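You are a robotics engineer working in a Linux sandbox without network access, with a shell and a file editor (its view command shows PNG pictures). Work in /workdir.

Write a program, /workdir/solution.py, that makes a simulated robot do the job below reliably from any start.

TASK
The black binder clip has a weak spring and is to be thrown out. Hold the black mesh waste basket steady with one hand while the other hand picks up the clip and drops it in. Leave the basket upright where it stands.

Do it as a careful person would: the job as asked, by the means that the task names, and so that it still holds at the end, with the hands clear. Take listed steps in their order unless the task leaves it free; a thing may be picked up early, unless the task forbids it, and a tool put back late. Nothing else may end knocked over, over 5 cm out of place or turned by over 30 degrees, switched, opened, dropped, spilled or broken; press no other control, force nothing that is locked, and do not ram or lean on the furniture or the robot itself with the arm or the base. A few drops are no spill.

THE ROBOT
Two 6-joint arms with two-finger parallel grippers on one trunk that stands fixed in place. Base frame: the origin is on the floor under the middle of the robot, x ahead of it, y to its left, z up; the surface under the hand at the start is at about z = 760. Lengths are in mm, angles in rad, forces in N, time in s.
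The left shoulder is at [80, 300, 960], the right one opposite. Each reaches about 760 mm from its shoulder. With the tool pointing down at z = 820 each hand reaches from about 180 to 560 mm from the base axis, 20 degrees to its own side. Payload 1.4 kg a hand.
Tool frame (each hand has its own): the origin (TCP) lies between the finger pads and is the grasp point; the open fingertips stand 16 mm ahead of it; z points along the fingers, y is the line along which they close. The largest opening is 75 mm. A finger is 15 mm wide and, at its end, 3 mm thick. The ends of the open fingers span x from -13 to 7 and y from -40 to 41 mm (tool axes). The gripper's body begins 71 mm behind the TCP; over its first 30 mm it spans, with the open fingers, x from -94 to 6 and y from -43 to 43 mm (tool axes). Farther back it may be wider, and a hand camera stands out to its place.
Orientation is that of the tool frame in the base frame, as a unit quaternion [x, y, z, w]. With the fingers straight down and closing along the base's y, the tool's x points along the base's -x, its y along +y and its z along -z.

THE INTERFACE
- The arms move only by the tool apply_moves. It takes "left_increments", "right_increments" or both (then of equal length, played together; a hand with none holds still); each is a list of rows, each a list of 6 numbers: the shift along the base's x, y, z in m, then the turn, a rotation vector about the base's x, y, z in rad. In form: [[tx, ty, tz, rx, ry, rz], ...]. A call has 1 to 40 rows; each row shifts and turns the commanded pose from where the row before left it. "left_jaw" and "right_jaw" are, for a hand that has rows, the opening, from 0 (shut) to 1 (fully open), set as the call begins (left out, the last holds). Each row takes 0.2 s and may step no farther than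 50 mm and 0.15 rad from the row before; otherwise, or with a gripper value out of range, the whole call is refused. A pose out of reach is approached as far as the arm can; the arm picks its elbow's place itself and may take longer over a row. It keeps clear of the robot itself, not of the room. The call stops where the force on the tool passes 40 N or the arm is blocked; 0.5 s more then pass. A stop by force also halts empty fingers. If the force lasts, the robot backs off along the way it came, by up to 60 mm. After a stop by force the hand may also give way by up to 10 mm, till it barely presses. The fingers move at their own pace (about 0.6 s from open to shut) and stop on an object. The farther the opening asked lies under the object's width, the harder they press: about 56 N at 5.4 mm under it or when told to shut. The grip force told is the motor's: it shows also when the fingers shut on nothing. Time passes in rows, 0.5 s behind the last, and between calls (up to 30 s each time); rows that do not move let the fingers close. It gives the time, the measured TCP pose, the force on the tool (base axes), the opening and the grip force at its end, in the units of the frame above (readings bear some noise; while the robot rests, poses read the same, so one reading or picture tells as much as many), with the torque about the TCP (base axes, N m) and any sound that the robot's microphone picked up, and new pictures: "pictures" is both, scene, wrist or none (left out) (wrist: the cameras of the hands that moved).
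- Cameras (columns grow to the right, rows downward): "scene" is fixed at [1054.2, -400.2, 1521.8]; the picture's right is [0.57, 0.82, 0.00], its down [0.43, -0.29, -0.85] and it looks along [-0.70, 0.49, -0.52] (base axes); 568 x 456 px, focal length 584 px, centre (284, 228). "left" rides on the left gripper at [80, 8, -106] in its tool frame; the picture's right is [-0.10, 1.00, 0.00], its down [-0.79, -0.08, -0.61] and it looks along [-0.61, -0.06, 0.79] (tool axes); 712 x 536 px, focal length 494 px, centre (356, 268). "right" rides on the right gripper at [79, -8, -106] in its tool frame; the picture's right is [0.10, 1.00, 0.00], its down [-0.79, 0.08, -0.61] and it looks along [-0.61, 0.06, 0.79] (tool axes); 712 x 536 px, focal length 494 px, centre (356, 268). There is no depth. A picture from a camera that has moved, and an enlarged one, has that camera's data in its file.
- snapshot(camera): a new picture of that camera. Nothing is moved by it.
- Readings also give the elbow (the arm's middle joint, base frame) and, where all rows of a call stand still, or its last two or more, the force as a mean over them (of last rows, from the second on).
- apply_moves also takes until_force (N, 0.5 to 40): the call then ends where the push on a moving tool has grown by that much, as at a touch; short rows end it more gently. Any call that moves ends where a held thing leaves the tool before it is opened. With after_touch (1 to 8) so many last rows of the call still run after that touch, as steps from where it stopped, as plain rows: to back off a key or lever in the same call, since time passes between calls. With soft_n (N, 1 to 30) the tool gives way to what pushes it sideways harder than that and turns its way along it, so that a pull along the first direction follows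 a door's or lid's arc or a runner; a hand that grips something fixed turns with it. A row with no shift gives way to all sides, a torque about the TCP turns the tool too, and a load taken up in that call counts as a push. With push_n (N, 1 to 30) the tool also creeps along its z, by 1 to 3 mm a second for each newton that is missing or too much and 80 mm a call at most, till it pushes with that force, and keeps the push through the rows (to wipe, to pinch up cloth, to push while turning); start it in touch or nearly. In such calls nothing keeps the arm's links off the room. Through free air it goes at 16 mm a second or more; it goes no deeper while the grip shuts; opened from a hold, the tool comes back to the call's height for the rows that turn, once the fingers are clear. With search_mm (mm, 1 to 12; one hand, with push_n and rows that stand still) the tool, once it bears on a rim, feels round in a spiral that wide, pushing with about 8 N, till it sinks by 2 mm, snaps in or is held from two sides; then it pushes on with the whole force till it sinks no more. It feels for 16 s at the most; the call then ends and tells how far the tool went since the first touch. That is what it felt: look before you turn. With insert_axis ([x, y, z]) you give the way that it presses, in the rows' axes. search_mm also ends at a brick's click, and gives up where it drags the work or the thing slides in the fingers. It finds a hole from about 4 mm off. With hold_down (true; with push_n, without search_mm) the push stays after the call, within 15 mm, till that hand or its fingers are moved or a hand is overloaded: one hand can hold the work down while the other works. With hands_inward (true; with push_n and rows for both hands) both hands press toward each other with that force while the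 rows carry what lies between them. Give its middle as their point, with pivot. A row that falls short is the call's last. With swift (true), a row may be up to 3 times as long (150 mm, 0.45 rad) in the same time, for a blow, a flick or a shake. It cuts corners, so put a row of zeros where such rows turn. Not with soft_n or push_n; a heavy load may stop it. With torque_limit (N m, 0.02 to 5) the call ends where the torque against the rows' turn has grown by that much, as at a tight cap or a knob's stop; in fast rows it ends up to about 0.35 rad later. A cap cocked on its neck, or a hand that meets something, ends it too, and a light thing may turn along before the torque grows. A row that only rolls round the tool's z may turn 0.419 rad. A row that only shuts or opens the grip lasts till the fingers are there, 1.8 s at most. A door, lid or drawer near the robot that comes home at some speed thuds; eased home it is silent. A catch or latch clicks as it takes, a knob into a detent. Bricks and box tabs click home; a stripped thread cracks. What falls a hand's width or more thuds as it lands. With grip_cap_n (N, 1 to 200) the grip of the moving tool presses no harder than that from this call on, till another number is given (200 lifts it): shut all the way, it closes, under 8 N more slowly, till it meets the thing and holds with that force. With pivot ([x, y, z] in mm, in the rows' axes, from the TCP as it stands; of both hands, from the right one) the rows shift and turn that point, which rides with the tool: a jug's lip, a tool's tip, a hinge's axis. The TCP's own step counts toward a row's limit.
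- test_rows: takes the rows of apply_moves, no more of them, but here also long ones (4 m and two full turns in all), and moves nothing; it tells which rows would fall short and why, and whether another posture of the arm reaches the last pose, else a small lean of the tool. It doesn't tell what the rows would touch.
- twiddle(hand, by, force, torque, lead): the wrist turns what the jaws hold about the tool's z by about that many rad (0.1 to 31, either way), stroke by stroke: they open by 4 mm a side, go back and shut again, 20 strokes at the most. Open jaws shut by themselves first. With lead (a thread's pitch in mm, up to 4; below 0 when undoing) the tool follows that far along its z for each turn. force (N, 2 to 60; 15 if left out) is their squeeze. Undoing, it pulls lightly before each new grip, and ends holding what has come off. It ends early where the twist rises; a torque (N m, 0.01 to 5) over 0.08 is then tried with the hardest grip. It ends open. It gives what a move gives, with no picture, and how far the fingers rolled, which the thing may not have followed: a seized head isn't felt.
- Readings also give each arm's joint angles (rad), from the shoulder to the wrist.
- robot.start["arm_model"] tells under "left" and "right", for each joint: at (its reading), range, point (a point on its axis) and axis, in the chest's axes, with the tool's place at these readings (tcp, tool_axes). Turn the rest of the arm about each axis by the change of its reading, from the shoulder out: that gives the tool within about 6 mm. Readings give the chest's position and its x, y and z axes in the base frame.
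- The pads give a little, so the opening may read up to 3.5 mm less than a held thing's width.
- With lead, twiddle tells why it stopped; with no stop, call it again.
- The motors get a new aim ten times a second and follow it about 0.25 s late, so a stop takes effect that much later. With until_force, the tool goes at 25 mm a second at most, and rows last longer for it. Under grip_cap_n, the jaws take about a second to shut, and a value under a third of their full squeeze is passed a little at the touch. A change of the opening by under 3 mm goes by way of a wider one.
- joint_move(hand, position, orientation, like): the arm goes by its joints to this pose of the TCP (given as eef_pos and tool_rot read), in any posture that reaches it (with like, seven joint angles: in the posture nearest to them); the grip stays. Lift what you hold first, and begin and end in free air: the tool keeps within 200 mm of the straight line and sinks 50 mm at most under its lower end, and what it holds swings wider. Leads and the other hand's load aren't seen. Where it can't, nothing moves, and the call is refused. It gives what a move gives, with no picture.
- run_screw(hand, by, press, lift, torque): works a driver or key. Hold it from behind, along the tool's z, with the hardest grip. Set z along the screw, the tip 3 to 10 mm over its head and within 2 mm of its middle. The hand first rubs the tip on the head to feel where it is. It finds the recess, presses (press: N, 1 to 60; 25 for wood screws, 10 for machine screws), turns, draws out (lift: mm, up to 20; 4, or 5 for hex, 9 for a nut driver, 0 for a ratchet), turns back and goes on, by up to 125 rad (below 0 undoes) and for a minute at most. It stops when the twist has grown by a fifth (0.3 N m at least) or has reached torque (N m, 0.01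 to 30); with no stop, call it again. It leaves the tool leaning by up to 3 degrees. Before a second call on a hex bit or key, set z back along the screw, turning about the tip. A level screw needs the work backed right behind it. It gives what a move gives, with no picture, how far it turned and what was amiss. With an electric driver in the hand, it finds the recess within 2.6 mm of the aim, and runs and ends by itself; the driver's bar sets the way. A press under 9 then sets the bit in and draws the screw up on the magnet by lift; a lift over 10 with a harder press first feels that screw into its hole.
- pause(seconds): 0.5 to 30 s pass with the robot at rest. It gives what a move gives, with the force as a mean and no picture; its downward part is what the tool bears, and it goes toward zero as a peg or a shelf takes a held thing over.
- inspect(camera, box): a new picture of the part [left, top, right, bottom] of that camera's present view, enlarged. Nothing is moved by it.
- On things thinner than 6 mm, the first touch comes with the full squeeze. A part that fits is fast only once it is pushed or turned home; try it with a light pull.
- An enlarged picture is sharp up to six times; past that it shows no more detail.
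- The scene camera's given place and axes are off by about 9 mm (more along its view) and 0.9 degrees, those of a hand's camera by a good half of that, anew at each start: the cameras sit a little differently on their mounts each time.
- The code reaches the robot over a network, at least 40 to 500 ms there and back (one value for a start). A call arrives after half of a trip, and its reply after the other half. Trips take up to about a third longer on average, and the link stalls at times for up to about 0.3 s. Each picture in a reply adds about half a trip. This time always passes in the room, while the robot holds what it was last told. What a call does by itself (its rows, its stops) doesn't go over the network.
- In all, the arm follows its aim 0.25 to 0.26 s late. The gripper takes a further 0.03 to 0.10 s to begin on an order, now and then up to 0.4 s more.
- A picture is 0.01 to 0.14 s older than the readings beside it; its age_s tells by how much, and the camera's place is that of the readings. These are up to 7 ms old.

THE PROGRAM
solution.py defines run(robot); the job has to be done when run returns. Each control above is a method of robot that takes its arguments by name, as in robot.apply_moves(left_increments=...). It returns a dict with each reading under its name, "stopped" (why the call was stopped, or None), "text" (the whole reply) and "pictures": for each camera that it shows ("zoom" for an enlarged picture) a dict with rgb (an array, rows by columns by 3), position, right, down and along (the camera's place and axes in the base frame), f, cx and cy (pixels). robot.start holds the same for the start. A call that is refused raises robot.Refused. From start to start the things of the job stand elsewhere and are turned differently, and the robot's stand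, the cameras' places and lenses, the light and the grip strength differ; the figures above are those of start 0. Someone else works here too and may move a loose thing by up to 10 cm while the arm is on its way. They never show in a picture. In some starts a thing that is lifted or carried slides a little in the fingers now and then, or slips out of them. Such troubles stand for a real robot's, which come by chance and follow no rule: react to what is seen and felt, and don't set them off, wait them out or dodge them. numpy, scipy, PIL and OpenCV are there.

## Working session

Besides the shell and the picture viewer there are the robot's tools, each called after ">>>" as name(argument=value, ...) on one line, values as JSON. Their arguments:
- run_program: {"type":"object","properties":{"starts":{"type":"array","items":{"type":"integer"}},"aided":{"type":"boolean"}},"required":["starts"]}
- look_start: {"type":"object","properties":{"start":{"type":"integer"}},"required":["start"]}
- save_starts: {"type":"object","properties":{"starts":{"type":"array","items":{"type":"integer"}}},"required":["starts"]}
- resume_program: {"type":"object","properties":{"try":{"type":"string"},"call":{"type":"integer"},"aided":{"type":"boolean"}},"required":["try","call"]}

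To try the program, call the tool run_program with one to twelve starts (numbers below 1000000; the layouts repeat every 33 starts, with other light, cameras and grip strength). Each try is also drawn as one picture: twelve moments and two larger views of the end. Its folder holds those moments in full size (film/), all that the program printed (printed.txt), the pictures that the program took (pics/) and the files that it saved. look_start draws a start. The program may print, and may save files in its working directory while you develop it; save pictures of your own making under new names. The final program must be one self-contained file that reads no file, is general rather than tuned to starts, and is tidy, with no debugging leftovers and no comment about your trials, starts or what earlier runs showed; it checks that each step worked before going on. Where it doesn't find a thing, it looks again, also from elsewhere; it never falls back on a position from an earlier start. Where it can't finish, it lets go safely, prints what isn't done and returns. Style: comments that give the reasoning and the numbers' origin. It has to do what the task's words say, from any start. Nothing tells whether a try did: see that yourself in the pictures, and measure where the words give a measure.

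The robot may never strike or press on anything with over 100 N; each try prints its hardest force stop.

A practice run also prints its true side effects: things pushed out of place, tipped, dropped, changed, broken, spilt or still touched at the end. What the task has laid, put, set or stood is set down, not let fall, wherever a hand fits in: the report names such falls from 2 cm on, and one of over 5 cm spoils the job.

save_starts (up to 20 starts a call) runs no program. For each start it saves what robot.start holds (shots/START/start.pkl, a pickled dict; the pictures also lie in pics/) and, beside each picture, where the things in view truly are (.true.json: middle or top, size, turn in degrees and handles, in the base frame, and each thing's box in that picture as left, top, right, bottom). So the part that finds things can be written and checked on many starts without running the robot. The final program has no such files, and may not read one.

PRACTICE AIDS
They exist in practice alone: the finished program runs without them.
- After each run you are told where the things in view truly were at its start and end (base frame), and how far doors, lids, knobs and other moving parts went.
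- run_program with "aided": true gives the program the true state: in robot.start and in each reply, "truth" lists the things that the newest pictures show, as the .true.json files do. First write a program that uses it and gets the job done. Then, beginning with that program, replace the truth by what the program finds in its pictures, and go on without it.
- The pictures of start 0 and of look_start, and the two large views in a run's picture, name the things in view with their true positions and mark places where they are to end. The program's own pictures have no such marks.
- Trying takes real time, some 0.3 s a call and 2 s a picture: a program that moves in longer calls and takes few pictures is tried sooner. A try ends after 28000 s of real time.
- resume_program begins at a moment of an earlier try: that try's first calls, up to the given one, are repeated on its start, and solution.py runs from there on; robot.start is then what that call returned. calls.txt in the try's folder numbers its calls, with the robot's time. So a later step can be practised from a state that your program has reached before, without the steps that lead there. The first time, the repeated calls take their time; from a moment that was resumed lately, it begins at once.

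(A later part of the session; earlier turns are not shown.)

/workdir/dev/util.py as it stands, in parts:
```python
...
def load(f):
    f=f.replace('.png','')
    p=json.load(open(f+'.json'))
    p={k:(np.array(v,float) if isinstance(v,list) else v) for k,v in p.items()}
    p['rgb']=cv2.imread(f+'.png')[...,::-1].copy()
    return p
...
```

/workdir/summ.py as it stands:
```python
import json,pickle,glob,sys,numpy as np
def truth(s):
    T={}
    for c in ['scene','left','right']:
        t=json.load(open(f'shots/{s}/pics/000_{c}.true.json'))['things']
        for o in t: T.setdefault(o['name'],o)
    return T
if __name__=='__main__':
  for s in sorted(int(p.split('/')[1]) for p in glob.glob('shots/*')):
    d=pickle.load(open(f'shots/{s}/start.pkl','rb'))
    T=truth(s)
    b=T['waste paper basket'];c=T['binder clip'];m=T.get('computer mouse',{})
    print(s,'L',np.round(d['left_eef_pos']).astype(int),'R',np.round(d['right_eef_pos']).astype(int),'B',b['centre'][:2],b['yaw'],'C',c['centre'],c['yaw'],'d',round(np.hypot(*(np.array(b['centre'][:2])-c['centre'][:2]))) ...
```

View /workdir/pics/m.png

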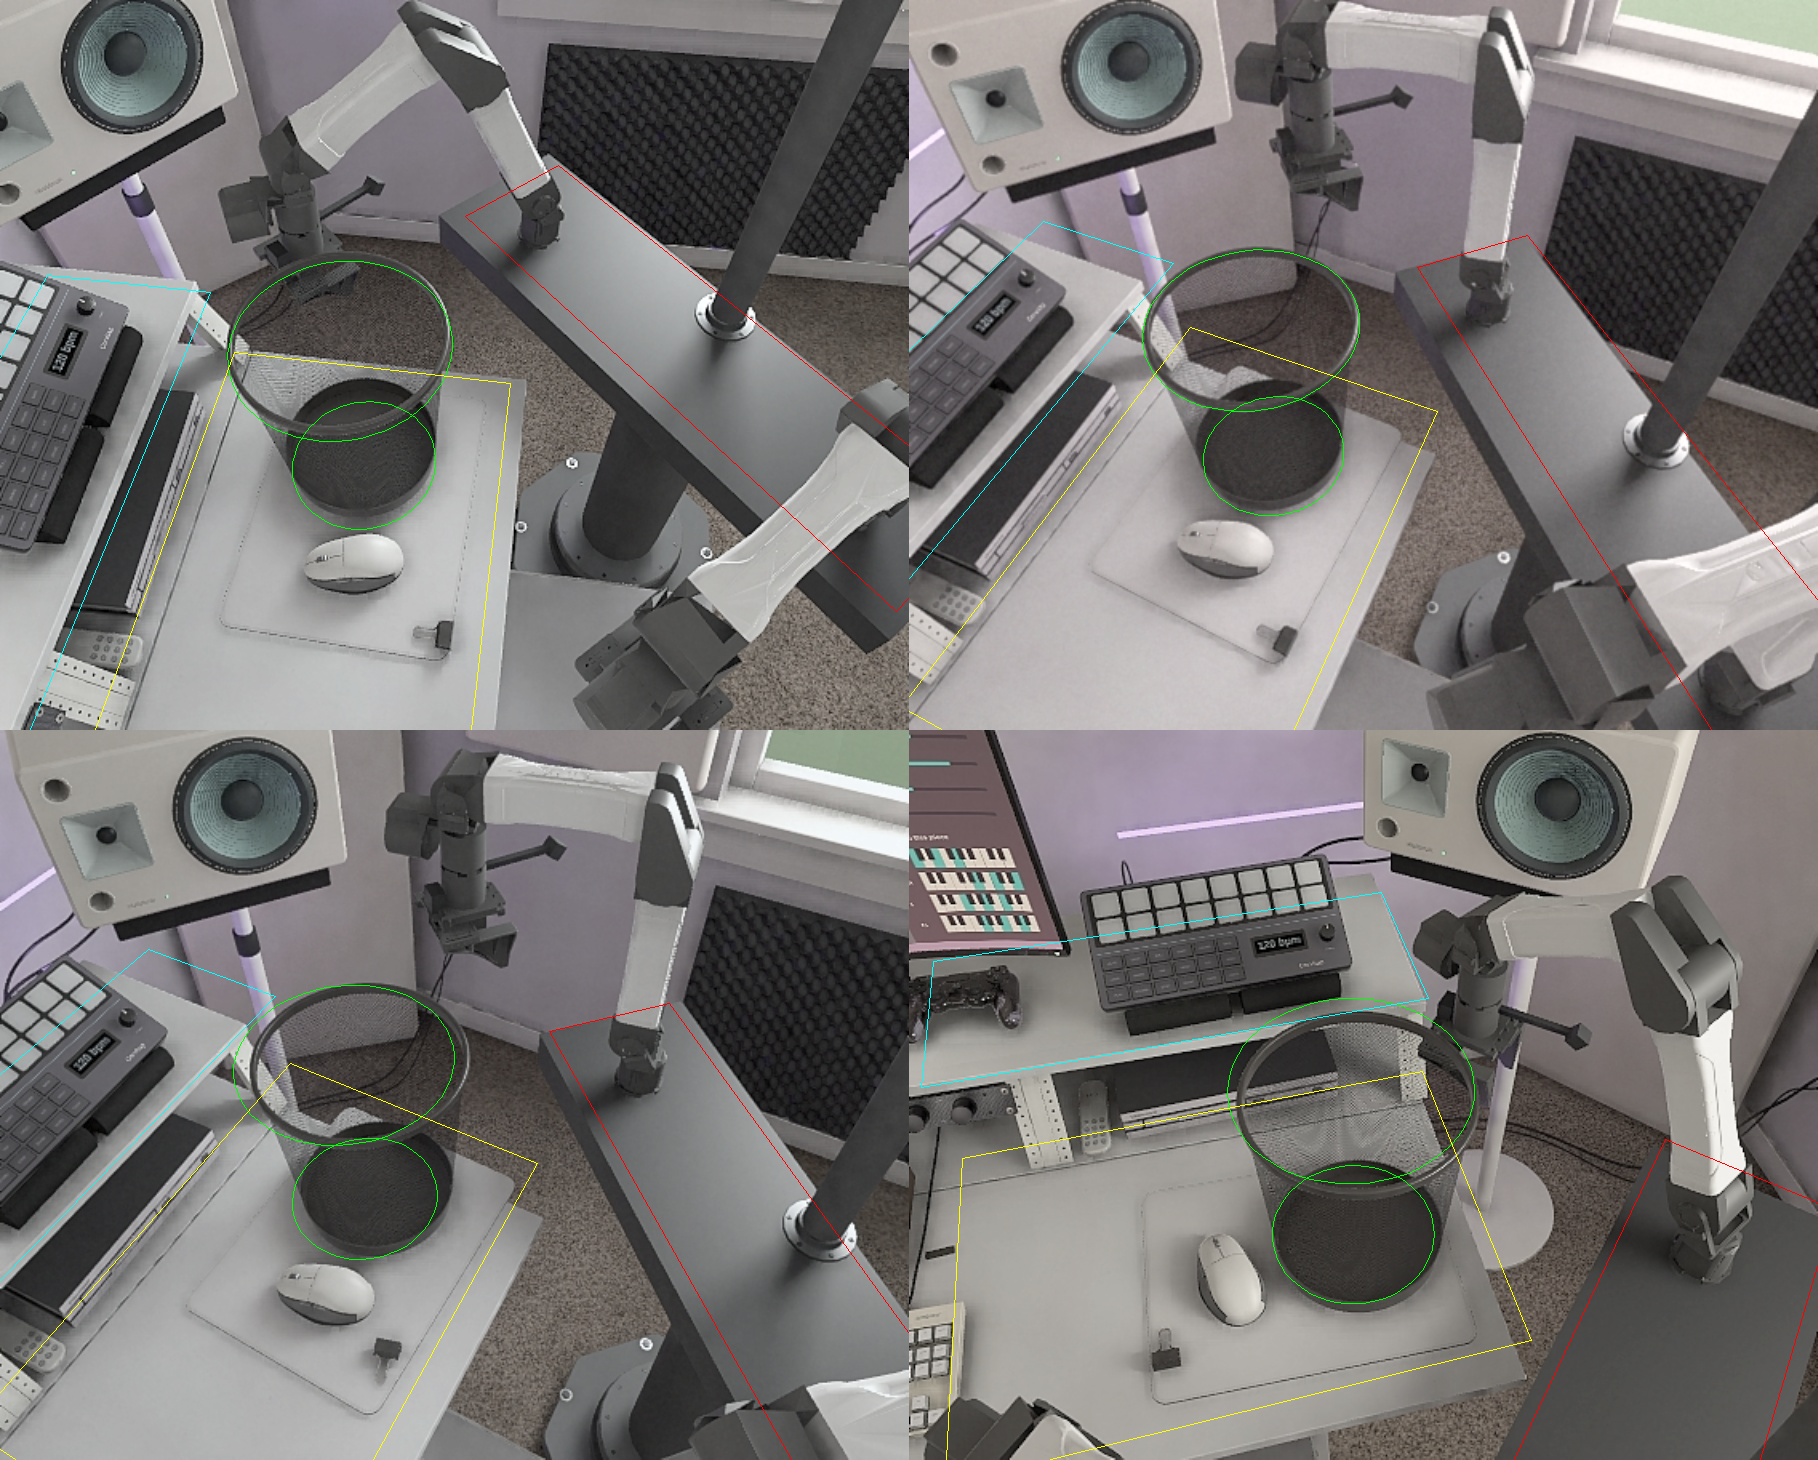

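```bash
cd /workdir; cat > dev/a_head.py <<'E'
"""Hold the mesh waste basket by its rim with one hand; pick up the binder clip
with the other and drop it in.

The scene camera tells roughly where both things are. The joints are soft, so
the last centimetres are steered by each hand's own camera, which is first
calibrated on the fingertips that it sees. Lengths are in mm, angles in rad.
"""
import cv2
import numpy as np
from scipy import ndimage, optimize
from scipy.spatial.transform import Rotation

UP = np.array([0.0, 0.0, 1.0])

# The surface is given as z = 760; both things stand on a 3 mm mat.
DESK_Z = 763.0

# The basket, measured in enlarged pictures: a mesh cone under a solid band.
BASKET_HEIGHT = 290.0
RIM_RADIUS = 130.0
FOOT_RADIUS = 108.0
RIM_Z = DESK_Z + BASKET_HEIGHT

MAX_GAP = 75.0


class Trouble(Exception):
    """A step failed in a way that the program cannot put right."""


def unit(v):
    return v / np.linalg.norm(v, axis=-1, keepdims=True)


def level(azimuth):
    """Horizontal unit vectors at these azimuths."""
    azimuth = np.asarray(azimuth, float)
    return np.stack([np.cos(azimuth), np.sin(azimuth), np.zeros_like(azimuth)], -1)


def grid(*axes):
    """Every combination of the axes' values, as one flat array per axis."""
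    return [a.ravel() for a in np.meshgrid(*axes, indexing="ij")]


def tool_axes(closing, tilt, cant=0.0):
    """Tool orientations whose fingers close along the azimuth `closing`.

    The fingers point down, then swing by `tilt` about the closing line, away
    from the camera's side; `cant` raises one end of the closing line.
    """
    tilt, cant = np.asarray(tilt)[..., None], np.asarray(cant)[..., None]
    y = level(closing) * np.cos(cant) + UP * np.sin(cant)
    down = level(closing) * np.sin(cant) - UP * np.cos(cant)
    z = down * np.cos(tilt) + level(np.asarray(closing) - np.pi / 2) * np.sin(tilt)
    return np.stack([np.cross(y, z), y, z], -1)
E
cat > dev/b_arm.py <<'E'
# ---------------------------------------------------------------- kinematics

class Arm:
    """Closed-form kinematics of one arm, built from the robot's own arm model.

    A posture is six angles: the azimuth of the arm's plane, the downward pitch
    of the upper arm, of the forearm and of the wrist link in that plane, the
    tool's bend out of the plane, and its roll.
    """

    def __init__(self, model, chest):
        joints = [0, 1, 3, 4, 5, 6]          # the third of the seven readings is a dummy
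        point = np.array(model["point"])[joints] + chest
        axis = np.array(model["axis"])[joints]
        tcp = np.array(model["tcp"]) + chest
        axes = np.array(model["tool_axes"]).T
        wrist = point[4] + axis[4] * ((point[5] - point[4]) @ axis[4])
        self.foot = np.append(point[0, :2], point[1, 2])
        self.shoulder_offset = np.linalg.norm(point[1] - self.foot)
        self.links = np.linalg.norm(np.diff([*point[1:4], wrist], axis=0), axis=1)
        self.wrist_in_tool = axes.T @ (wrist - tcp)

        # Carry each joint's range over to the posture's own angles.
        posture = self.solve(tcp, axes)[0]
        side = level(posture[0] + np.pi / 2)
        own_axis = [UP, side, side, side, self.frames(posture)[3], axes[:, 2]]
        sense = np.sign(np.sum(axis * own_axis, axis=1))
        travel = np.array(model["range"])[joints] - np.array(model["at"])[joints, None]
        self.limits = np.sort(self.joints(posture)[:, None] + sense[:, None] * travel, axis=1)

    @staticmethod
    def joints(posture):
        """Each joint's own angle: pitches count from the link before."""
        angles = np.array(posture)
        angles[..., 2:4] = np.diff(posture[..., 1:4], axis=-1)
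        return angles

    def margin(self, posture):
        """How far the nearest joint is from its end."""
        angles = self.joints(posture)
        return np.minimum(angles - self.limits[:, 0], self.limits[:, 1] - angles).min(-1)

    def frames(self, posture):
        """Elbow, forearm's end, wrist, the bend joint's axis, TCP and tool axes."""
        out, side = level(posture[..., 0]), level(posture[..., 0] + np.pi / 2)
        cos, sin = np.cos(posture)[..., None], np.sin(posture)[..., None]
        upper, fore, last = (out * cos[..., i, :] - UP * sin[..., i, :] for i in (1, 2, 3))
        elbow = self.foot + out * self.shoulder_offset + upper * self.links[0]
        end = elbow + fore * self.links[1]
        wrist = end + last * self.links[2]
        front = np.cross(last, side)
        z = last * cos[..., 4, :] + side * sin[..., 4, :]
        x = -front * cos[..., 5, :] - np.cross(z, front) * sin[..., 5, :]
        axes = np.stack([x, np.cross(z, x), z], -1)
        return elbow, end, wrist, front, wrist - axes @ self.wrist_in_tool, axes

    def solve(self, tcp, axes):
        """Elbow-up postures for these poses, and the reach that is left over."""
        wrist = tcp + axes @ self.wrist_in_tool - self.foot
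        azimuth = np.arctan2(wrist[..., 1], wrist[..., 0])
        out, side = level(azimuth), level(azimuth + np.pi / 2)
        x, z = axes[..., 0], axes[..., 2]
        pitch = np.arctan2(-z[..., 2], np.sum(z * out, -1))
        bend = np.arcsin(np.clip(np.sum(z * side, -1), -1, 1))
        front = out * np.sin(pitch)[..., None] + UP * np.cos(pitch)[..., None]
        roll = np.arctan2(-np.sum(x * np.cross(z, front), -1), -np.sum(x * front, -1))
        a, b, c = self.links
        ahead = np.sum(wrist * out, -1) - self.shoulder_offset - c * np.cos(pitch)
        above = wrist[..., 2] + c * np.sin(pitch)
        span = np.hypot(ahead, above)
        line = np.arctan2(-above, ahead)
        upper = line - np.arccos(np.clip((a * a + span ** 2 - b * b) / (2 * a * span), -1, 1))
        fore = line + np.arccos(np.clip((b * b + span ** 2 - a * a) / (2 * b * span), -1, 1))
        return np.stack([azimuth, upper, fore, pitch, bend, roll], -1), a + b - span

    def balls(self, posture, gap):
        """Centres and radii of balls that cover the hand and the arm.

        The first six are the fingers. Sizes are from the robot's description
        and from pictures of it, rounded up.
        """
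        elbow, end, wrist, front, tcp, axes = self.frames(posture)
        half = gap / 2
        hand = np.array(
            [[-2, s * (half + 2), 8, 8] for s in (-1, 1)]
            + [[-2, s * (half + 7), -18, 16] for s in (-1, 1)]
            + [[-2, s * (half + 14), -48, 27] for s in (-1, 1)]
            + [[x, y, -76, 22] for x in (-20, -74) for y in (-28, 28)]        # slide
            + [[-43, 0, -110, 36], [-43, 0, -155, 36]]                        # motors
            + [[40, 0, -110, 14], [87, 0, -116, 24]])                         # camera
        centres = tcp[..., None, :] + np.einsum("...ij,kj->...ki", axes, hand[:, :3])
        links = [wrist + 70 * front] + [end + t * (elbow - end) for t in (0, 0.25, 0.5, 0.75, 1)]
        radii = np.concatenate([hand[:, 3], [45, 48, 42, 42, 42, 52]])
        return np.concatenate([centres, np.stack(links, -2)], -2), radii


# ------------------------------------------------------------ room and paths

def basket_distance(points, rim):
    """Distance of points from the basket's wall; `rim` is the middle of its mouth."""
    offset = points - rim
    outward = np.hypot(offset[..., 0], offset[..., 1]) - RIM_RADIUS
    wall = np.array([FOOT_RADIUS - RIM_RADIUS, -BASKET_HEIGHT])
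    along = np.clip((outward * wall[0] + offset[..., 2] * wall[1]) / (wall @ wall), 0, 1)
    return np.hypot(outward - along * wall[0], offset[..., 2] - along * wall[1])


def trunk_distance(points):
    """Distance from the beam that carries the shoulders (measured in pictures)."""
    outside = np.abs(points - [55.0, 0.0, 850.0]) - [120.0, 415.0, 45.0]
    return np.linalg.norm(np.maximum(outside, 0), axis=-1)


def clearance(centres, radii, rim, other_arm, floor):
    """Free space round each ball: to the basket, trunk, other arm and a floor height."""
    other_centres, other_radii = other_arm
    squares = ((centres ** 2).sum(-1)[..., None] + (other_centres ** 2).sum(-1)
               - 2 * centres @ other_centres.T)
    to_arm = (np.sqrt(np.maximum(squares, 0)) - other_radii).min(-1)
    nearest = np.minimum.reduce([basket_distance(centres, rim), trunk_distance(centres),
                                 to_arm, centres[..., 2] - floor])
    return nearest - radii


def curve(start, knots, goal, samples):
    """Postures along cubic Bezier curves; `knots` holds the two inner control points."""
    t = np.linspace(0, 1, samples)[:, None]
    return ((1 - t) ** 3 * start + 3 * t * (1 - t) ** 2 * knots[..., :1, :]
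            + 3 * t * t * (1 - t) * knots[..., 1:, :] + t ** 3 * goal)


def plan_path(arm, start, goal, gap, room):
    """A short, smooth path of postures that keeps away from what `room` measures.

    The control points are found by the cross-entropy method. 55 mm is the room
    sought: the scene camera's error and the arm's sag together, with some over.
    """
    def cost(knots):
        postures = curve(start, knots, goal, 28)
        centres, radii = arm.balls(postures, gap)
        step = np.linalg.norm(np.diff(centres, axis=1), axis=-1).mean(-1)
        tight = np.maximum(0, 55 - room(centres, radii).min(-1)) / 15
        strain = np.maximum(0, 0.12 - arm.margin(postures)) / 0.02
        stretch = np.maximum(0, 0.3 - arm.joints(postures)[..., 2]) / 0.05
        weight = 1 + tight ** 3 + strain ** 2 + stretch ** 2
        return (step * (weight[:, 1:] + weight[:, :-1])).sum(-1)

    random = np.random.default_rng(0)
    best = start + np.array([[1 / 3], [2 / 3]]) * (goal - start)
    mean, spread = best, np.full(best.shape, min(0.45, np.abs(goal - start).max()))
    for _ in range(14):
        knots = mean + spread * random.standard_normal((160, *best.shape))
        knots[0], knots[1] = best, mean
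        elite = knots[np.argsort(cost(knots))[:16]]
        best, mean, spread = elite[0], elite.mean(0), 0.75 * elite.std(0) + 0.25 * spread
    return curve(start, best, goal, 200)
E
cat > dev/t4.py <<'E'
import sys,pickle,time; sys.path[:0]=['.','dev']
exec(open('dev/a_head.py').read()); exec(open('dev/b_arm.py').read())
from summ import truth
np.set_printoptions(precision=3,suppress=True,linewidth=150)
d=pickle.load(open('shots/0/start.pkl','rb'))
for h in ['left','right']:
    A=Arm(d['arm_model'][h],np.array(d['chest position']))
    print(A.foot,A.shoulder_offset,A.links,A.wrist_in_tool);print(A.limits.T)
    q,sp=A.solve(np.array(d[h+'_eef_pos']),Rotation.from_quat(d[h+'_tool_rot']).as_matrix()); print(q,sp,A.frames(q)[0],A.frames(q)[4],d[h+'_elbow'])
A=Arm(d['arm_model']['left'],np.array(d['chest position']))
R=Rotation.from_quat([0.664, 0.708, -0.157, 0.185]).as_matrix()
q,sp=A.solve(np.array([518.5, 179.8, 947.9]),R); print(A.joints(q),A.joints(q)-A.limits[:,0],A.limits[:,1]-A.joints(q),A.frames(q)[0],A.frames(q)[5]-R)
print([0.178, 0.74, 0.0, 0.939, 1.311, 1.105, -1.292],[255.1, 264.9, 1155.0])
print(tool_axes(np.pi/2,0.3))
for s in [1,7,13]:
  d=pickle.load(open(f'shots/{s}/start.pkl','rb'))
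  for h in ['left','right']:
    A=Arm(d['arm_model'][h],np.array(d['chest position']));print(A.links,A.wrist_in_tool,A.limits.T.ravel())
E
python3 dev/t4.py
```

```text
[ 60.  300.  960.1] 20.000249998437518 [263.991 252.266  74.023] [ -43.989    0.013 -166.232]
[[-3.019 -3.107 -0.205 -1.296 -1.536 -2.059]
 [ 2.583  0.489  2.814  1.776  1.536  2.06 ]]
[-0.004 -1.105  0.282  1.561  0.008  0.004] 119.29638043693814 [ 198.512  299.432 1195.994] [399.2 300.1 885. ] [198.9, 299.1, 1196.1]
[  60.  -300.   960.1] 20.000249998437518 [264.039 252.203  73.947] [ -44.003    0.077 -166.292]
[[-2.583 -3.107 -0.205 -1.296 -1.536 -2.059]
 [ 3.02   0.489  2.814  1.776  1.536  2.06 ]]
[ 0.004 -1.102  0.285  1.565  0.006 -0.004] 119.15492552647908 [ 199.342 -299.406 1195.628] [ 398.8 -297.8  884.2] [198.8, -299.0, 1196.0]
[-0.178 -0.832  0.7    1.551 -0.468  1.292] [2.841 2.275 0.905 2.846 1.068 3.352] [2.761 1.32  2.114 0.225 2.003 0.767] [ 254.7    264.992 1155.217] [[ 0.  0. -0.]
 [ 0. -0.  0.]
 [ 0. -0. -0.]]
[0.178, 0.74, 0.0, 0.939, 1.311, 1.105, -1.292] [255.1, 264.9, 1155.0]
[[-0.955  0.     0.296]
 [ 0.     1.     0.   ]
 [-0.296  0.    -0.955]]
[263.947 252.226  73.943] [ -44.      -0.08  -166.294] [-3.02  -3.107 -0.205 -1.296 -1.536 -2.06   2.583  0.489  2.814  1.776  1.536  2.059]
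[263.986 252.263  73.922] [ -44.097    0.036 -166.297] [-2.583 -3.107 -0.205 -1.296 -1.536 -2.059  3.02   0.489  2.814  1.776  1.536  2.06 ]
[264.027 252.269  73.916] [ -43.961    0.051 -166.372] [-3.019 -3.107 -0.205 -1.296 -1.536 -2.059  2.583  0.488  2.815  1.776  1.536  2.06 ]
[263.975 252.204  74.035] [ -43.981   -0.029 -166.273] [-2.583 -3.107 -0.206 -1.295 -1.536 -2.06   3.02   0.489  2.814  1.776  1.536  2.059]
[263.991 252.306  74.006] [ -43.996    0.077 -166.311] [-3.019 -3.107 -0.205 -1.296 -1.536 -2.059  2.583  0.488  2.814  1.776  1.536  2.06 ]
[263.988 252.284  73.963] [ -44.036   -0.017 -166.344] [-2.583 -3.107 -0.205 -1.296 -1.536 -2.06   3.019  0.489  2.814  1.776  1.536  2.059]
```

```bash
cd /workdir; cat > dev/c_poses.py <<'E'
# ------------------------------------------------------------ choice of poses

def shortfall(value, wanted, scale):
    """Penalty that grows with the square of what `value` lacks."""
    return (np.maximum(0, wanted - value) / scale) ** 2


def reach_cost(arm, tcp, axes):
    """Postures for these poses and a cost for being near the arm's limits.

    Some reach and joint travel must be left for the corrections by camera.
    """
    posture, spare = arm.solve(tcp, axes)
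    margin = arm.margin(posture)
    cost = shortfall(spare, 25, 10) + shortfall(margin, 0.2, 0.08)
    return posture, np.where((spare > 3) & (margin > 0.03), cost, np.inf)


def choose_hold(arm, rim, clip, other_arm):
    """Where and how to pinch the rim: its azimuth round the basket and the tool's axes.

    The fingers close across the wall and lean along it, as the wrist cannot
    point straight down at this height. The side away from the clip is best.
    """
    azimuth, tilt, sense = grid(np.radians(np.arange(0, 360, 4)),
                                np.radians(np.arange(10, 71, 5)), [0, 1])
    axes = tool_axes(azimuth + np.pi * sense, tilt)
    tcp = rim + level(azimuth) * HOLD_RADIUS - UP * HOLD_DEPTH
    posture, cost = reach_cost(arm, tcp, axes)
    cost += reach_cost(arm, tcp + UP * HOLD_HOVER, axes)[1]
    room = clearance(*arm.balls(posture, MAX_GAP), rim, other_arm, DESK_Z)
    cost += shortfall(room[:, 6:].min(-1), 25, 8) + (tilt / 0.7) ** 2 + (posture[:, 4] / 0.5) ** 2
    cost += 1.5 * level(azimuth) @ unit((clip - rim) * [1, 1, 0])
    best = np.argmin(cost)
    if not np.isfinite(cost[best]):
        raise Trouble("the basket's rim is out of reach")
    return azimuth[best], axes[best]


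def choose_grasp(arm, spot, across, rim, other_arm):
    """Tool axes and their cost for pinching the clip at `spot` along the azimuth `across`.

    Far from the shoulder the tool has to lean, and may have to close askew;
    the light clip then turns square as the fingers meet it.
    """
    skew, sense, tilt, cant = grid(np.radians(np.arange(-40, 41, 5)), [0, 1],
                                   np.radians(np.arange(-30, 46, 3)),
                                   np.radians(np.arange(-12, 13, 3)))
    axes = tool_axes(across + skew + np.pi * sense, tilt, cant)
    tcp = spot + grasp_offset(axes)
    posture, cost = reach_cost(arm, tcp, axes)
    centres, radii = arm.balls(posture, CLIP_GAP)
    room = clearance(centres, radii, rim, other_arm, -np.inf).min(-1)
    height = (centres[..., 2] - radii - spot[2])[:, 6:].min(-1)
    cost += shortfall(room, 35, 8) + shortfall(height, 35, 20)
    cost += (skew / 0.25) ** 2 + (cant / 0.11) ** 2 + (tilt / 0.6) ** 2
    cost[(room < 4) | (height < 4)] = np.inf
    best = np.argmin(cost)
    INFO.update(skew=skew[best],tilt=tilt[best],cant=cant[best],room=room[best],height=height[best],q=posture[best],spare=arm.solve(tcp[best],axes[best])[1]) #DBG
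    return axes[best], cost[best]


def grasp_offset(axes):
    """From the point on the desk under the clip to the TCP, with the fingertips on the desk."""
    return UP * 5 - axes[..., 2] * 11


def choose_drop(arm, rim, other_arm):
    """A pose low over the basket's mouth, with the closing line level so the clip falls free."""
    dx, dy, rise, closing, tilt = grid(np.arange(-75, 76, 25), np.arange(-75, 76, 25),
                                       np.arange(0, 161, 20), np.radians(np.arange(0, 360, 20)),
                                       np.radians(np.arange(20, 81, 10)))
    inside = np.hypot(dx, dy) <= 75
    tcp = (rim + np.stack([dx, dy, rise], -1))[inside]
    axes = tool_axes(closing[inside], tilt[inside])
    posture, cost = reach_cost(arm, tcp, axes)
    usable = np.isfinite(cost)
    if not usable.any():
        raise Trouble("the basket's mouth is out of reach")
    tcp, axes, posture, cost = tcp[usable], axes[usable], posture[usable], cost[usable]
    room = clearance(*arm.balls(posture, CLIP_GAP), rim, other_arm, DESK_Z).min(-1)
    cost += shortfall(room, 40, 8) + (posture[:, 4] / 0.5) ** 2 + (1 + axes[:, 2, 2]) ** 2 * 2
    cost += (((tcp - rim) / [45, 45, 60]) ** 2).sum(-1)
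    best = np.argmin(cost)
    INFO.update(room=room[best],q=posture[best]) #DBG
    return tcp[best], axes[best]
E
cat > dev/t5.py <<'E'
import sys,pickle,time; sys.path[:0]=['.','dev']
for f in ['a_head','b_arm','c_poses']: exec(open(f'dev/{f}.py').read())
INFO={};HOLD_RADIUS=126;HOLD_DEPTH=10;HOLD_HOVER=70;CLIP_GAP=60
from summ import truth
np.set_printoptions(precision=0,suppress=True,linewidth=150); D=np.degrees
for s in range(33):
    d=pickle.load(open(f'shots/{s}/start.pkl','rb')); T=truth(s)
    A={h:Arm(d['arm_model'][h],np.array(d['chest position'])) for h in ['left','right']}
    q0={h:A[h].solve(np.array(d[h+'_eef_pos']),Rotation.from_quat(d[h+'_tool_rot']).as_matrix())[0] for h in A}
    rim=np.array(T['waste paper basket']['centre'][:2]+[RIM_Z]); clip=np.array(T['binder clip']['centre'][:2]+[DESK_Z]); yaw=np.radians(T['binder clip']['yaw'])
    L,R=A['left'],A['right']; t0=time.time()
    az,ax=choose_hold(R,rim,clip,L.balls(q0['left'],75))
    tcp=rim+level(az)*126-UP*10; qh=R.solve(tcp,ax)[0]; qa=R.solve(tcp+UP*70,ax)[0]
    def rep(arm,a,b,gap,other,floor):
        room=lambda c,r:clearance(c,r,rim,other,floor)
        P=plan_path(arm,a,b,gap,room); c=room(*arm.balls(P,gap)).min(-1); X=arm.frames(P)[4]
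        return f'[{c[0]:.0f} {c.min():.0f} {c[-1]:.0f} len {np.linalg.norm(np.diff(X,axis=0),axis=1).sum():.0f}]'
    r1=rep(R,q0['right'],qa,75,L.balls(q0['left'],75),DESK_Z+40)
    oth=R.balls(qh,10)
    gx,c=choose_grasp(L,clip,yaw,rim,oth); I=dict(INFO)
    dp,dx=choose_drop(L,rim,oth)
    qg=L.solve(clip+UP*70,gx)[0]
    r2=rep(L,q0['left'],qg,75,oth,DESK_Z+10); r3=rep(L,qg,INFO['q'],32,oth,DESK_Z+10)
    print(f"{s:2d} hold az {D(az):.0f} tilt {D(np.arccos(-ax[2,2])):.0f} {r1}| grasp c {c:.1f} skew {D(I['skew']):.0f} tilt {D(I['tilt']):.0f} cant {D(I['cant']):.0f} roll {D(I['q'][5]):.0f} room {I['room']:.0f} h {I['height']:.0f} sp {I['spare']:.0f} {r2}| drop {dp-rim} tilt {D(np.arccos(-dx[2,2])):.0f} {r3} {time.time()-t0:.1f}s")
E
python3 dev/t5.py
```

```text
 0 hold az 272 tilt 50 [28 28 59 len 365]| grasp c 2.5 skew -15 tilt 36 cant -3 roll -52 room 41 h 33 sp 23 [96 42 42 len 280]| drop [-25.  50.  40.] tilt 60 [42 42 43 len 469] 2.0s
 1 hold az 264 tilt 35 [46 46 57 len 363]| grasp c 0.4 skew 0 tilt 21 cant 0 roll 21 room 106 h 68 sp 29 [95 45 45 len 281]| drop [-50.  25.  40.] tilt 60 [45 43 43 len 498] 1.7s
 2 hold az 268 tilt 35 [1 1 57 len 366]| grasp c 0.0 skew 0 tilt 0 cant 0 roll 105 room 52 h 70 sp 30 [95 44 44 len 235]| drop [-25.  25.  20.] tilt 50 [44 33 33 len 501] 1.8s
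 3 hold az 284 tilt 60 [66 51 51 len 425]| grasp c 0.0 skew 0 tilt 0 cant 0 roll -70 room 56 h 70 sp 178 [5 5 44 len 76]| drop [-25.   0.  20.] tilt 40 [44 39 39 len 502] 2.1s
 4 hold az 264 tilt 30 [56 49 57 len 334]| grasp c 0.4 skew 0 tilt 21 cant 0 roll 23 room 99 h 68 sp 34 [96 45 45 len 275]| drop [-25.  25.  20.] tilt 50 [45 33 33 len 494] 2.0s
 5 hold az 276 tilt 55 [65 50 59 len 377]| grasp c 1.0 skew -5 tilt 27 cant -3 roll -44 room 35 h 55 sp 25 [96 31 31 len 253]| drop [-25.  25.  60.] tilt 60 [31 31 40 len 500] 1.8s
 6 hold az 272 tilt 50 [38 38 59 len 368]| grasp c 1.4 skew 5 tilt 36 cant 0 roll 27 room 118 h 33 sp 21 [96 47 47 len 294]| drop [-50.  25.  40.] tilt 60 [47 44 44 len 494] 1.6s
 7 hold az 256 tilt 30 [89 50 57 len 234]| grasp c 0.2 skew 5 tilt -6 cant 0 roll -102 room 45 h 62 sp 25 [177 40 40 len 407]| drop [-25.  50.  40.] tilt 60 [40 40 44 len 453] 1.6s
 8 hold az 276 tilt 60 [50 49 51 len 401]| grasp c 0.0 skew 0 tilt 0 cant 0 roll -19 room 62 h 70 sp 34 [96 44 44 len 190]| drop [-50.  25.  40.] tilt 70 [44 36 36 len 475] 1.6s
 9 hold az 256 tilt 30 [70 49 57 len 219]| grasp c 0.3 skew 0 tilt 9 cant -3 roll -61 room 48 h 70 sp 25 [178 39 39 len 425]| drop [-25.  50.  40.] tilt 60 [43 43 44 len 455] 1.7s
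10 hold az 268 tilt 30 [47 47 57 len 346]| grasp c 0.2 skew 0 tilt -15 cant 0 roll -79 room 38 h 48 sp 44 [97 31 31 len 269]| drop [-25.  25.  20.] tilt 50 [31 31 33 len 478] 1.8s
11 hold az 260 tilt 35 [66 49 57 len 348]| grasp c 1.0 skew -5 tilt 27 cant -3 roll -61 room 48 h 55 sp 25 [96 44 44 len 286]| drop [-50.  25.  40.] tilt 60 [45 43 43 len 490] 1.6s
12 hold az 256 tilt 35 [22 22 57 len 335]| grasp c 0.4 skew 0 tilt 21 cant 0 roll 31 room 104 h 68 sp 32 [98 45 45 len 234]| drop [-25.  25.  20.] tilt 50 [45 33 33 len 497] 1.6s
13 hold az 260 tilt 45 [-5 -5 58 len 407]| grasp c 2.7 skew 5 tilt 42 cant 3 roll 15 room 118 h 17 sp 23 [97 45 45 len 369]| drop [-50.  50.  60.] tilt 80 [46 44 44 len 458] 1.6s
14 hold az 268 tilt 50 [65 49 59 len 364]| grasp c 0.7 skew 0 tilt 27 cant 0 roll 42 room 70 h 55 sp 22 [96 46 46 len 249]| drop [-25.  25.  60.] tilt 60 [46 40 40 len 473] 1.7s
15 hold az 272 tilt 45 [58 49 58 len 363]| grasp c 0.4 skew 0 tilt 21 cant 0 roll -33 room 64 h 68 sp 25 [96 45 45 len 238]| drop [-25.  25.  60.] tilt 60 [45 40 40 len 480] 1.8s
16 hold az 280 tilt 35 [65 50 57 len 332]| grasp c 0.0 skew 0 tilt 0 cant 0 roll -50 room 60 h 70 sp 37 [98 44 44 len 158]| drop [-25.   0.  20.] tilt 40 [44 39 39 len 511] 1.8s
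17 hold az 260 tilt 35 [12 12 57 len 373]| grasp c 0.8 skew 0 tilt 30 cant 0 roll 17 room 113 h 47 sp 23 [96 46 46 len 336]| drop [-25.  50.  40.] tilt 70 [46 35 35 len 466] 1.5s
18 hold az 268 tilt 35 [59 48 57 len 359]| grasp c 0.5 skew 0 tilt 15 cant -3 roll -52 room 43 h 71 sp 23 [96 34 34 len 295]| drop [-50.  25.  40.] tilt 60 [43 43 43 len 480] 1.6s
19 hold az 260 tilt 30 [98 49 57 len 247]| grasp c 0.2 skew 0 tilt 15 cant 0 roll 15 room 102 h 72 sp 25 [178 45 45 len 397]| drop [-25.  50.  40.] tilt 60 [45 44 44 len 469] 1.7s
20 hold az 260 tilt 30 [19 19 57 len 374]| grasp c 0.9 skew -10 tilt 15 cant -3 roll -66 room 35 h 71 sp 24 [97 31 31 len 315]| drop [-25.  50.  40.] tilt 60 [31 31 44 len 462] 2.0s
21 hold az 268 tilt 35 [1 1 57 len 364]| grasp c 0.2 skew 0 tilt 12 cant 0 roll 26 room 99 h 72 sp 23 [95 45 45 len 230]| drop [-25.  25.  20.] tilt 50 [45 33 33 len 493] 1.9s
22 hold az 256 tilt 30 [77 49 57 len 247]| grasp c 2.1 skew 15 tilt -24 cant -3 roll -102 room 85 h 31 sp 20 [178 42 42 len 448]| drop [-25.  50.  40.] tilt 70 [43 35 35 len 446] 1.7s
23 hold az 268 tilt 30 [63 49 57 len 334]| grasp c 0.0 skew 0 tilt 3 cant 0 roll 22 room 95 h 71 sp 32 [96 44 44 len 210]| drop [-25.  25.  40.] tilt 50 [44 44 45 len 488] 1.6s
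24 hold az 276 tilt 60 [65 50 51 len 386]| grasp c 3.2 skew 10 tilt 42 cant 3 roll 25 room 117 h 17 sp 20 [96 45 45 len 316]| drop [-50.  25.  40.] tilt 60 [46 44 44 len 498] 1.6s
25 hold az 260 tilt 50 [39 39 59 len 417]| grasp c 4.9 skew -15 tilt 39 cant -9 roll -39 room 34 h 24 sp 21 [96 28 28 len 367]| drop [-50.  50.  60.] tilt 80 [30 30 44 len 439] 1.6s
26 hold az 272 tilt 65 [65 43 43 len 402]| grasp c 6.8 skew 20 tilt 45 cant 6 roll 35 room 91 h 9 sp 18 [96 44 44 len 323]| drop [-50.  25.  40.] tilt 70 [46 36 36 len 486] 1.7s
27 hold az 272 tilt 40 [27 27 58 len 352]| grasp c 1.1 skew -5 tilt -6 cant 6 roll 94 room 49 h 58 sp 22 [97 40 40 len 240]| drop [-25.  25.  20.] tilt 50 [42 33 33 len 502] 2.1s
28 hold az 264 tilt 35 [15 15 57 len 373]| grasp c 1.5 skew -5 tilt 21 cant -6 roll -67 room 45 h 68 sp 22 [96 41 41 len 326]| drop [-25.  50.  60.] tilt 70 [43 42 42 len 439] 2.1s
29 hold az 264 tilt 35 [66 48 57 len 353]| grasp c 0.5 skew 0 tilt 24 cant 0 roll 24 room 108 h 62 sp 29 [95 46 46 len 276]| drop [-50.  25.  40.] tilt 60 [46 43 43 len 496] 2.2s
30 hold az 256 tilt 30 [81 50 57 len 228]| grasp c 0.1 skew 0 tilt 0 cant 0 roll 107 room 39 h 70 sp 22 [175 35 35 len 413]| drop [-25.  50.  40.] tilt 60 [35 35 44 len 478] 1.8s
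31 hold az 268 tilt 35 [66 49 57 len 347]| grasp c 0.3 skew 0 tilt 18 cant 0 roll 26 room 104 h 72 sp 34 [97 45 45 len 243]| drop [-25.  25.  60.] tilt 60 [45 41 41 len 481] 1.8s
32 hold az 268 tilt 35 [-3 -3 57 len 359]| grasp c 0.2 skew 0 tilt 15 cant 0 roll 26 room 102 h 72 sp 32 [96 45 45 len 234]| drop [-25.  25.  20.] tilt 50 [45 33 33 len 489] 1.7s
```

```bash
cd /workdir; cat > dev/f_hand.py <<'E'
# -------------------------------------------------------------------- motion

class Hand:
    """One hand: its latest readings and the ways to move it."""

    def __init__(self, robot, name):
        self.robot, self.name = robot, name
        self.arm = Arm(robot.start["arm_model"][name], np.array(robot.start["chest position"]))
        self.read(robot.start)

    def read(self, reply):
        self.reply = reply
        self.tcp = np.array(reply[self.name + "_eef_pos"], float)
        self.axes = Rotation.from_quat(reply[self.name + "_tool_rot"]).as_matrix()
        self.gap = reply[self.name + "_finger_gap"]
        self.force = np.array(reply[self.name + "_contact_force"], float)

    def posture(self):
        return self.arm.solve(self.tcp, self.axes)[0]

    def balls(self):
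        return self.arm.balls(self.posture(), self.gap)

    def play(self, rows, gap=None, **options):
        """Run rows (mm and rad); returns why they were stopped, or None."""
        rows = np.array(rows, float) * [1e-3, 1e-3, 1e-3, 1, 1, 1]
        if gap is not None:
            options[self.name + "_jaw"] = gap / MAX_GAP
        for first in range(0, len(rows), 40):
            options[self.name + "_increments"] = rows[first:first + 40].tolist()
            self.read(self.robot.apply_moves(**options))
            dbg_call(self, rows[first:first + 40], options) #DBG
            if self.reply["stopped"]:
                return self.reply["stopped"]
        return None

    def set_gap(self, gap, **options):
        return self.play(np.zeros((3, 6)), gap, **options)

    def trace(self, points, axes, pace, **options):
        """Move through a dense list of poses at about `pace` mm a row, easing in and out."""
        turns = Rotation.from_matrix(axes)
        # A turn of 1 rad counts as 330 mm, so a row of 33 mm turns by 0.1 rad at most.
        steps = np.maximum(np.linalg.norm(np.diff(points, axis=0), axis=1),
                           330 * (turns[1:] * turns[:-1].inv()).magnitude())
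        way = np.append(0, np.cumsum(steps + 1e-9))
        count = int(np.ceil(way[-1] / pace)) + 2
        speed = np.minimum(np.minimum(np.arange(count), np.arange(count)[::-1]) + 1, 3)
        marks = np.append(0, np.cumsum(speed)) / speed.sum() * way[-1]
        index = np.interp(marks, way, np.arange(len(way)))
        points = np.stack([np.interp(marks, way, points[:, i]) for i in range(3)], -1)
        turns = Slerp(np.arange(len(way)), turns)(index)
        rows = np.hstack([np.diff(points, axis=0), (turns[1:] * turns[:-1].inv()).as_rotvec()])
        return self.play(np.vstack([rows, np.zeros(6)]), **options)

    def go_straight(self, tcp, axes=None, pace=20, **options):
        axes = self.axes if axes is None else axes
        return self.trace(np.array([self.tcp, tcp]), np.array([self.axes, axes]), pace, **options)

    def go_round(self, tcp, axes, room, pace=28, **options):
        """Move to a pose along a planned path that keeps clear of the room."""
        path = plan_path(self.arm, self.posture(), self.arm.solve(tcp, axes)[0], self.gap, room)
        return self.trace(*self.arm.frames(path)[4:], pace, **options)

    def look(self):
        return self.robot.snapshot(camera=self.name)["pictures"][self.name]
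E
sed -i 's/import Rotation$/import Rotation, Slerp/' dev/a_head.py
cat > dev/dbg.py <<'E'
import pickle
INFO={}; LOG=[]
np.set_printoptions(precision=1,suppress=True,linewidth=170)
def dbg_call(h,rows,opt):
    r=h.reply
    extra={k:v for k,v in opt.items() if 'incr' not in k}
    snd=[l for l in r['text'].split('\n') if not l.startswith(('left_','right_','chest','time_s','left joints','right joints','truth'))]
    print(f"  t={r['time_s']} {h.name} n={len(rows)} d={rows[:,:3].sum(0)*1e3} {extra} -> {h.tcp} gap {h.gap} grip {r[h.name+'_grip_force']} F {h.force} {r['stopped'] or ''} {snd or ''}")
def dbg_truth(r,name):
    for o in r.get('truth',[]):
        if o['name']==name: return o
def dbg_save(name,obj):
    pickle.dump(obj,open(name+'.pkl','wb'))
def dbg_zoom(robot,cam,p,X,half):
    d=np.array(X,float)-p['position']; u=np.array([p['cx']+p['f']*(d@p['right'])/(d@p['along']),p['cy']+p['f']*(d@p['down'])/(d@p['along'])])
    H,W=p['rgb'].shape[:2]; h=min(max(half*p['f']/(d@p['along']),H/12),H/2); w=h*W/H
    u=np.clip(u,[w,h],[W-w,H-h])
    return robot.inspect(camera=cam,box=[int(u[0]-w),int(u[1]-h),int(u[0]+w),int(u[1]+h)])
E
cat > dev/x_aided.py <<'E'
HOLD_RADIUS=126;HOLD_DEPTH=10;HOLD_HOVER=70;CLIP_GAP=60
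def run(robot):
    s=robot.start; sc=s['pictures']['scene']
    B=dbg_truth(s,'waste paper basket'); C=dbg_truth(s,'binder clip')
    rim=np.array(B['centre'][:2]+[RIM_Z]); clip=np.array(C['centre'][:2]+[DESK_Z]); yaw=np.radians(C['yaw'])
    L,R=Hand(robot,'left'),Hand(robot,'right')
    dbg_zoom(robot,'scene',sc,clip+UP*8,40)
    az,ax=choose_hold(R.arm,rim,clip,L.balls())
    tcp=rim+level(az)*HOLD_RADIUS-UP*HOLD_DEPTH
    oth=L.balls()
    R.go_round(tcp+UP*70,ax,lambda c,r:clearance(c,r,rim,oth,DESK_Z+40)); print('want',tcp+UP*70)
    R.go_straight(tcp+UP*70,ax,pictures='both'); print(dbg_truth(R.reply,'waste paper basket'))
    R.go_straight(tcp,ax,pace=12,pictures='wrist'); print('want',tcp)
    dbg_zoom(robot,'scene',sc,tcp,70)
    R.set_gap(0,grip_cap_n=20); R.set_gap(0,pictures='both'); print(dbg_truth(R.reply,'waste paper basket'))
    dbg_zoom(robot,'scene',sc,tcp,70)
    C=dbg_truth(R.reply,'binder clip') or C; print(C); clip=np.array(C['centre'][:2]+[DESK_Z]); yaw=np.radians(C['yaw'])
    oth=R.balls(); room=lambda c,r:clearance(c,r,rim,oth,DESK_Z+10)
    gx,c=choose_grasp(L.arm,clip,yaw,rim,oth); print(INFO)
    g=clip+grasp_offset(gx)
    L.go_round(g+UP*110-gx[:,2]*20,gx,room,pictures='wrist'); print(dbg_truth(L.reply,'binder clip'))
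    L.go_straight(g+UP*45,gx,pictures='wrist'); print('want',g+UP*45)
    dbg_zoom(robot,'left',L.reply['pictures']['left'],clip+UP*8,45)
    L.go_straight(g+UP*20,gx,gap=CLIP_GAP,pictures='wrist')
    for k in range(7):
        if L.play([[0,0,-4,0,0,0],[0]*6,[0]*6]): break
        if L.force[2]>14: break
    print('want',g)
    L.look(); dbg_zoom(robot,'scene',sc,g,60)
    L.set_gap(0,grip_cap_n=200,pictures='wrist')
    L.go_straight(L.tcp+UP*60,pace=12,pictures='wrist'); print(dbg_truth(L.reply,'binder clip'))
    dp,dx=choose_drop(L.arm,rim,oth)
    L.go_round(dp,dx,room,pictures='both'); print('want',dp)
    L.set_gap(CLIP_GAP,pictures='both'); print(dbg_truth(L.reply,'binder clip'))
    L.go_straight(L.tcp+UP*60-L.axes[:,2]*60)
    R.set_gap(60); R.go_straight(R.tcp+UP*80,pace=12,pictures='scene')
E
cat > build.sh <<'E'
#!/bin/bash
# usage: build.sh part...   (debug build)
cd /workdir/dev; for f in "$@"; do cat $f.py; echo; echo; done > ../solution.py; python3 -m py_compile ../solution.py
E
chmod +x build.sh; ./build.sh a_head dbg b_arm c_poses f_hand x_aided
```

```text
(no output)
```

>>> run_program(starts=[1], aided=true)

```text
start 1: the program ran to its end; ended at 52 s after 28 calls; force stops 0; side effects: none; picture: runs/004_start1/film.png
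truly, at the start (base frame, mm): waste paper basket middle [486.0, -193.0, 908.0], turned -135.0 degrees; binder clip middle [564.0, 83.0, 771.0], turned -135.0 degrees; track nine pan knob middle [598.0, 382.0, 678.0], turned to 135.0 degrees (shut 0.0, open 270.0); console power button middle [658.0, -371.0, 790.0], slid to -0.0 (shut 0.0, open 1.0); track six pan knob middle [621.0, 358.0, 678.0], turned to 135.0 degrees (shut 0.0, open 270.0); top c piano key middle [533.0, 459.0, 645.0], turned to -0.0 degrees (shut 0.0, open 3.0); track eight pan knob middle [620.0, 403.0, 678.0], turned to 135.0 degrees (shut 0.0, open 270.0); track three pan knob middle [644.0, 334.0, 678.0], turned to 135.0 degrees (shut 0.0, open 270.0); track five pan knob middle [643.0, 379.0, 678.0], turned to 135.0 degrees (shut 0.0, open 270.0); high b piano key middle [542.0, 480.0, 645.0], turned to -0.0 degrees (shut 0.0, open 3.0); high a sharp piano key middle [575.0, 460.0, 652.0], turned to -0.0 degrees (shut 0.0, open 3.0); track two pan knob middle [666.0, 355.0, 678.0], turned to 135.0 degrees (shut 0.0, open 270.0); high a piano key middle [560.0, 497.0, 645.0], turned to -0.0 degrees (shut 0.0, open 3.0); tempo dial middle [702.0, -474.0, 991.0], turned to 135.0 degrees (shut 0.0, open 270.0); mouse mat middle [532.0, -124.0, 761.0], turned -137.0 degrees; high g sharp piano key middle [594.0, 478.0, 652.0], turned to -0.0 degrees (shut 0.0, open 3.0)
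truly, at the end (base frame, mm): waste paper basket middle [485.0, -190.0, 908.0], turned -131.0 degrees; binder clip middle [475.0, -170.0, 775.0], turned -137.0 degrees; tempo dial middle [702.0, -474.0, 991.0], turned to 135.0 degrees (shut 0.0, open 270.0); drum click button middle [777.0, -357.0, 967.0], slid to -0.0 (shut 0.0, open 1.0); drum pad eight middle [745.0, -507.0, 1013.0], slid to -0.0 (shut 0.0, open 1.0); drum solo button middle [791.0, -370.0, 979.0], slid to -0.0 (shut 0.0, open 1.0); drum pad seven middle [772.0, -478.0, 1013.0], slid to -0.0 (shut 0.0, open 1.0); drum undo button middle [798.0, -334.0, 967.0], slid to -0.0 (shut 0.0, open 1.0); drum bass button middle [806.0, -383.0, 990.0], slid to -0.0 (shut 0.0, open 1.0); drum pad six middle [799.0, -449.0, 1013.0], slid to -0.0 (shut 0.0, open 1.0); drum kit button middle [812.0, -347.0, 979.0], slid to -0.0 (shut 0.0, open 1.0); drum pad sixteen middle [768.0, -529.0, 1032.0], slid to -0.0 (shut 0.0, open 1.0); drum erase button middle [819.0, -311.0, 967.0], slid to -0.0 (shut 0.0, open 1.0); drum drums button middle [827.0, -361.0, 990.0], slid to -0.0 (shut 0.0, open 1.0); drum pad fifteen middle [796.0, -500.0, 1032.0], slid to -0.0 (shut 0.0, open 1.0); foam wedge middle [767.0, -448.0, 963.0], turned -133.0 degrees
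truly, parts that move: track nine pan knob turns from 0 (shut) to 270 (open) degrees: 135 at the start, 135 to 135 on the way, 135 at the end; console power button slides from 0 (shut) to 1 (open) mm: -0 at the start, -0 to -0 on the way, -0 at the end; track six pan knob turns from 0 (shut) to 270 (open) degrees: 135 at the start, 135 to 135 on the way, 135 at the end; top c piano key turns from 0 (shut) to 3 (open) degrees: -0 at the start, -0 to -0 on the way, -0 at the end; track eight pan knob turns from 0 (shut) to 270 (open) degrees: 135 at the start, 135 to 135 on the way, 135 at the end; track three pan knob turns from 0 (shut) to 270 (open) degrees: 135 at the start, 135 to 135 on the way, 135 at the end; track five pan knob turns from 0 (shut) to 270 (open) degrees: 135 at the start, 135 to 135 on the way, 135 at the end; high b piano key turns from 0 (shut) to 3 (open) degrees: -0 at the start, -0 to -0 on the way, -0 at the end
p.float64(29.422867844060306)}
  t=21.1 left n=14 d=[ 157.7 -212.1   22.2] {'pictures': 'wrist'} -> [554.8  92.7 909. ] gap 74.9 grip 0.1 F [-6.9  3.3 -1.9]  
{'name': 'binder clip', 'centre': [564.0, 83.0, 771.0], 'size': [32.0, 53.0, 17.0], 'yaw': -135.0, 'tilt': 1, 'foot_top_z': [762.0, 780.0]}
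  t=23.3 left n=8 d=[  6.4  -6.9 -85.7] {'pictures': 'wrist'} -> [561.3  85.2 816. ] gap 74.9 grip 0.1 F [0.9 0.3 0.1]  
want [561.2  85.8 823.3]
  t=24.9 left n=4 d=[ -0.1   0.6 -17.7] {'pictures': 'wrist', 'left_jaw': 0.8} -> [561.2  84.5 800.4] gap 60.1 grip 0.1 F [1.2 0.4 0.2]  
  t=26.2 left n=3 d=[ 0.  0. -4.] {} -> [562.6  84.4 798.7] gap 60.1 grip 0.1 F [ 0.2 -0.5  0.7]  
  t=27.4 left n=3 d=[ 0.  0. -4.] {} -> [564.   83.6 797.6] gap 60.1 grip 0.0 F [ 2.2 -1.7  1. ]  
  t=28.6 left n=3 d=[ 0.  0. -4.] {} -> [564.8  83.1 796.8] gap 60.1 grip 0.1 F [1.6 0.2 0.6]  
  t=29.8 left n=3 d=[ 0.  0. -4.] {} -> [563.7  83.8 792.7] gap 60.1 grip 0.1 F [ 1.6 -0.8  1. ]  
  t=31.0 left n=3 d=[ 0.  0. -4.] {} -> [565.1  83.2 790.6] gap 60.1 grip 0.1 F [1.1 0.3 1. ]  
  t=32.2 left n=3 d=[ 0.  0. -4.] {} -> [565.8  82.7 788.6] gap 60.1 grip 0.1 F [ 0.4 -0.7  2.3]  
  t=33.4 left n=3 d=[ 0.  0. -4.] {} -> [565.7  82.7 786.1] gap 60.1 grip 0.2 F [ 5.2 -2.3  3.8]  
want [561.2  85.8 778.3]
  t=35.3 left n=3 d=[0. 0. 0.] {'grip_cap_n': 200, 'pictures': 'wrist', 'left_jaw': 0.0} -> [563.   79.9 785.8] gap 13.0 grip 58.6 F [-0.5 -0.2  0.8]  
  t=37.8 left n=9 d=[ 0.  0. 60.] {'pictures': 'wrist'} -> [559.2  82.9 825.6] gap 13.0 grip 57.8 F [-0.6 -1.4 -2.3]  
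{'name': 'binder clip', 'centre': [555.0, 92.0, 810.0], 'size': [32.0, 53.0, 17.0], 'yaw': -137.0, 'tilt': 1, 'foot_top_z': [801.0, 819.0]}
  t=43.9 left n=24 d=[-123.2 -250.9  267.4] {'pictures': 'both'} -> [ 438.9 -162.9 1108.4] gap 13.0 grip 58.0 F [-4.8  5.6 -4.3]  
want [ 436. -168. 1093.]
  t=45.4 left n=3 d=[0. 0. 0.] {'pictures': 'both', 'left_jaw': 0.8} -> [ 438.8 -164.  1110. ] gap 60.3 grip 0.0 F [-4.4  4.7 -3.3]  ['heard: thud']
{'name': 'binder clip', 'centre': [475.0, -170.0, 777.0], 'size': [32.0, 53.0, 17.0], 'yaw': -137.0, 'tilt': 1, 'foot_top_z': [768.0, 786.0]}
  t=47.9 left n=9 d=[-34.7  39.5  88.9] {} -> [ 406.5 -126.3 1190.1] gap 60.3 grip 0.1 F [ 1.1 -0.5 -0.2]  
  t=49.3 right n=3 d=[0. 0. 0.] {'right_jaw': 0.8} -> [ 477.4 -316.6 1040.3] gap 59.8 grip 0.0 F [ 2.3 -1.1  0.6]  
  t=51.9 right n=10 d=[ 0.  0. 80.] {'pictures': 'scene'} -> [ 472.6 -316.5 1122.3] gap 59.8 grip 0.1 F [-4.1 -1.  -4.3]
```

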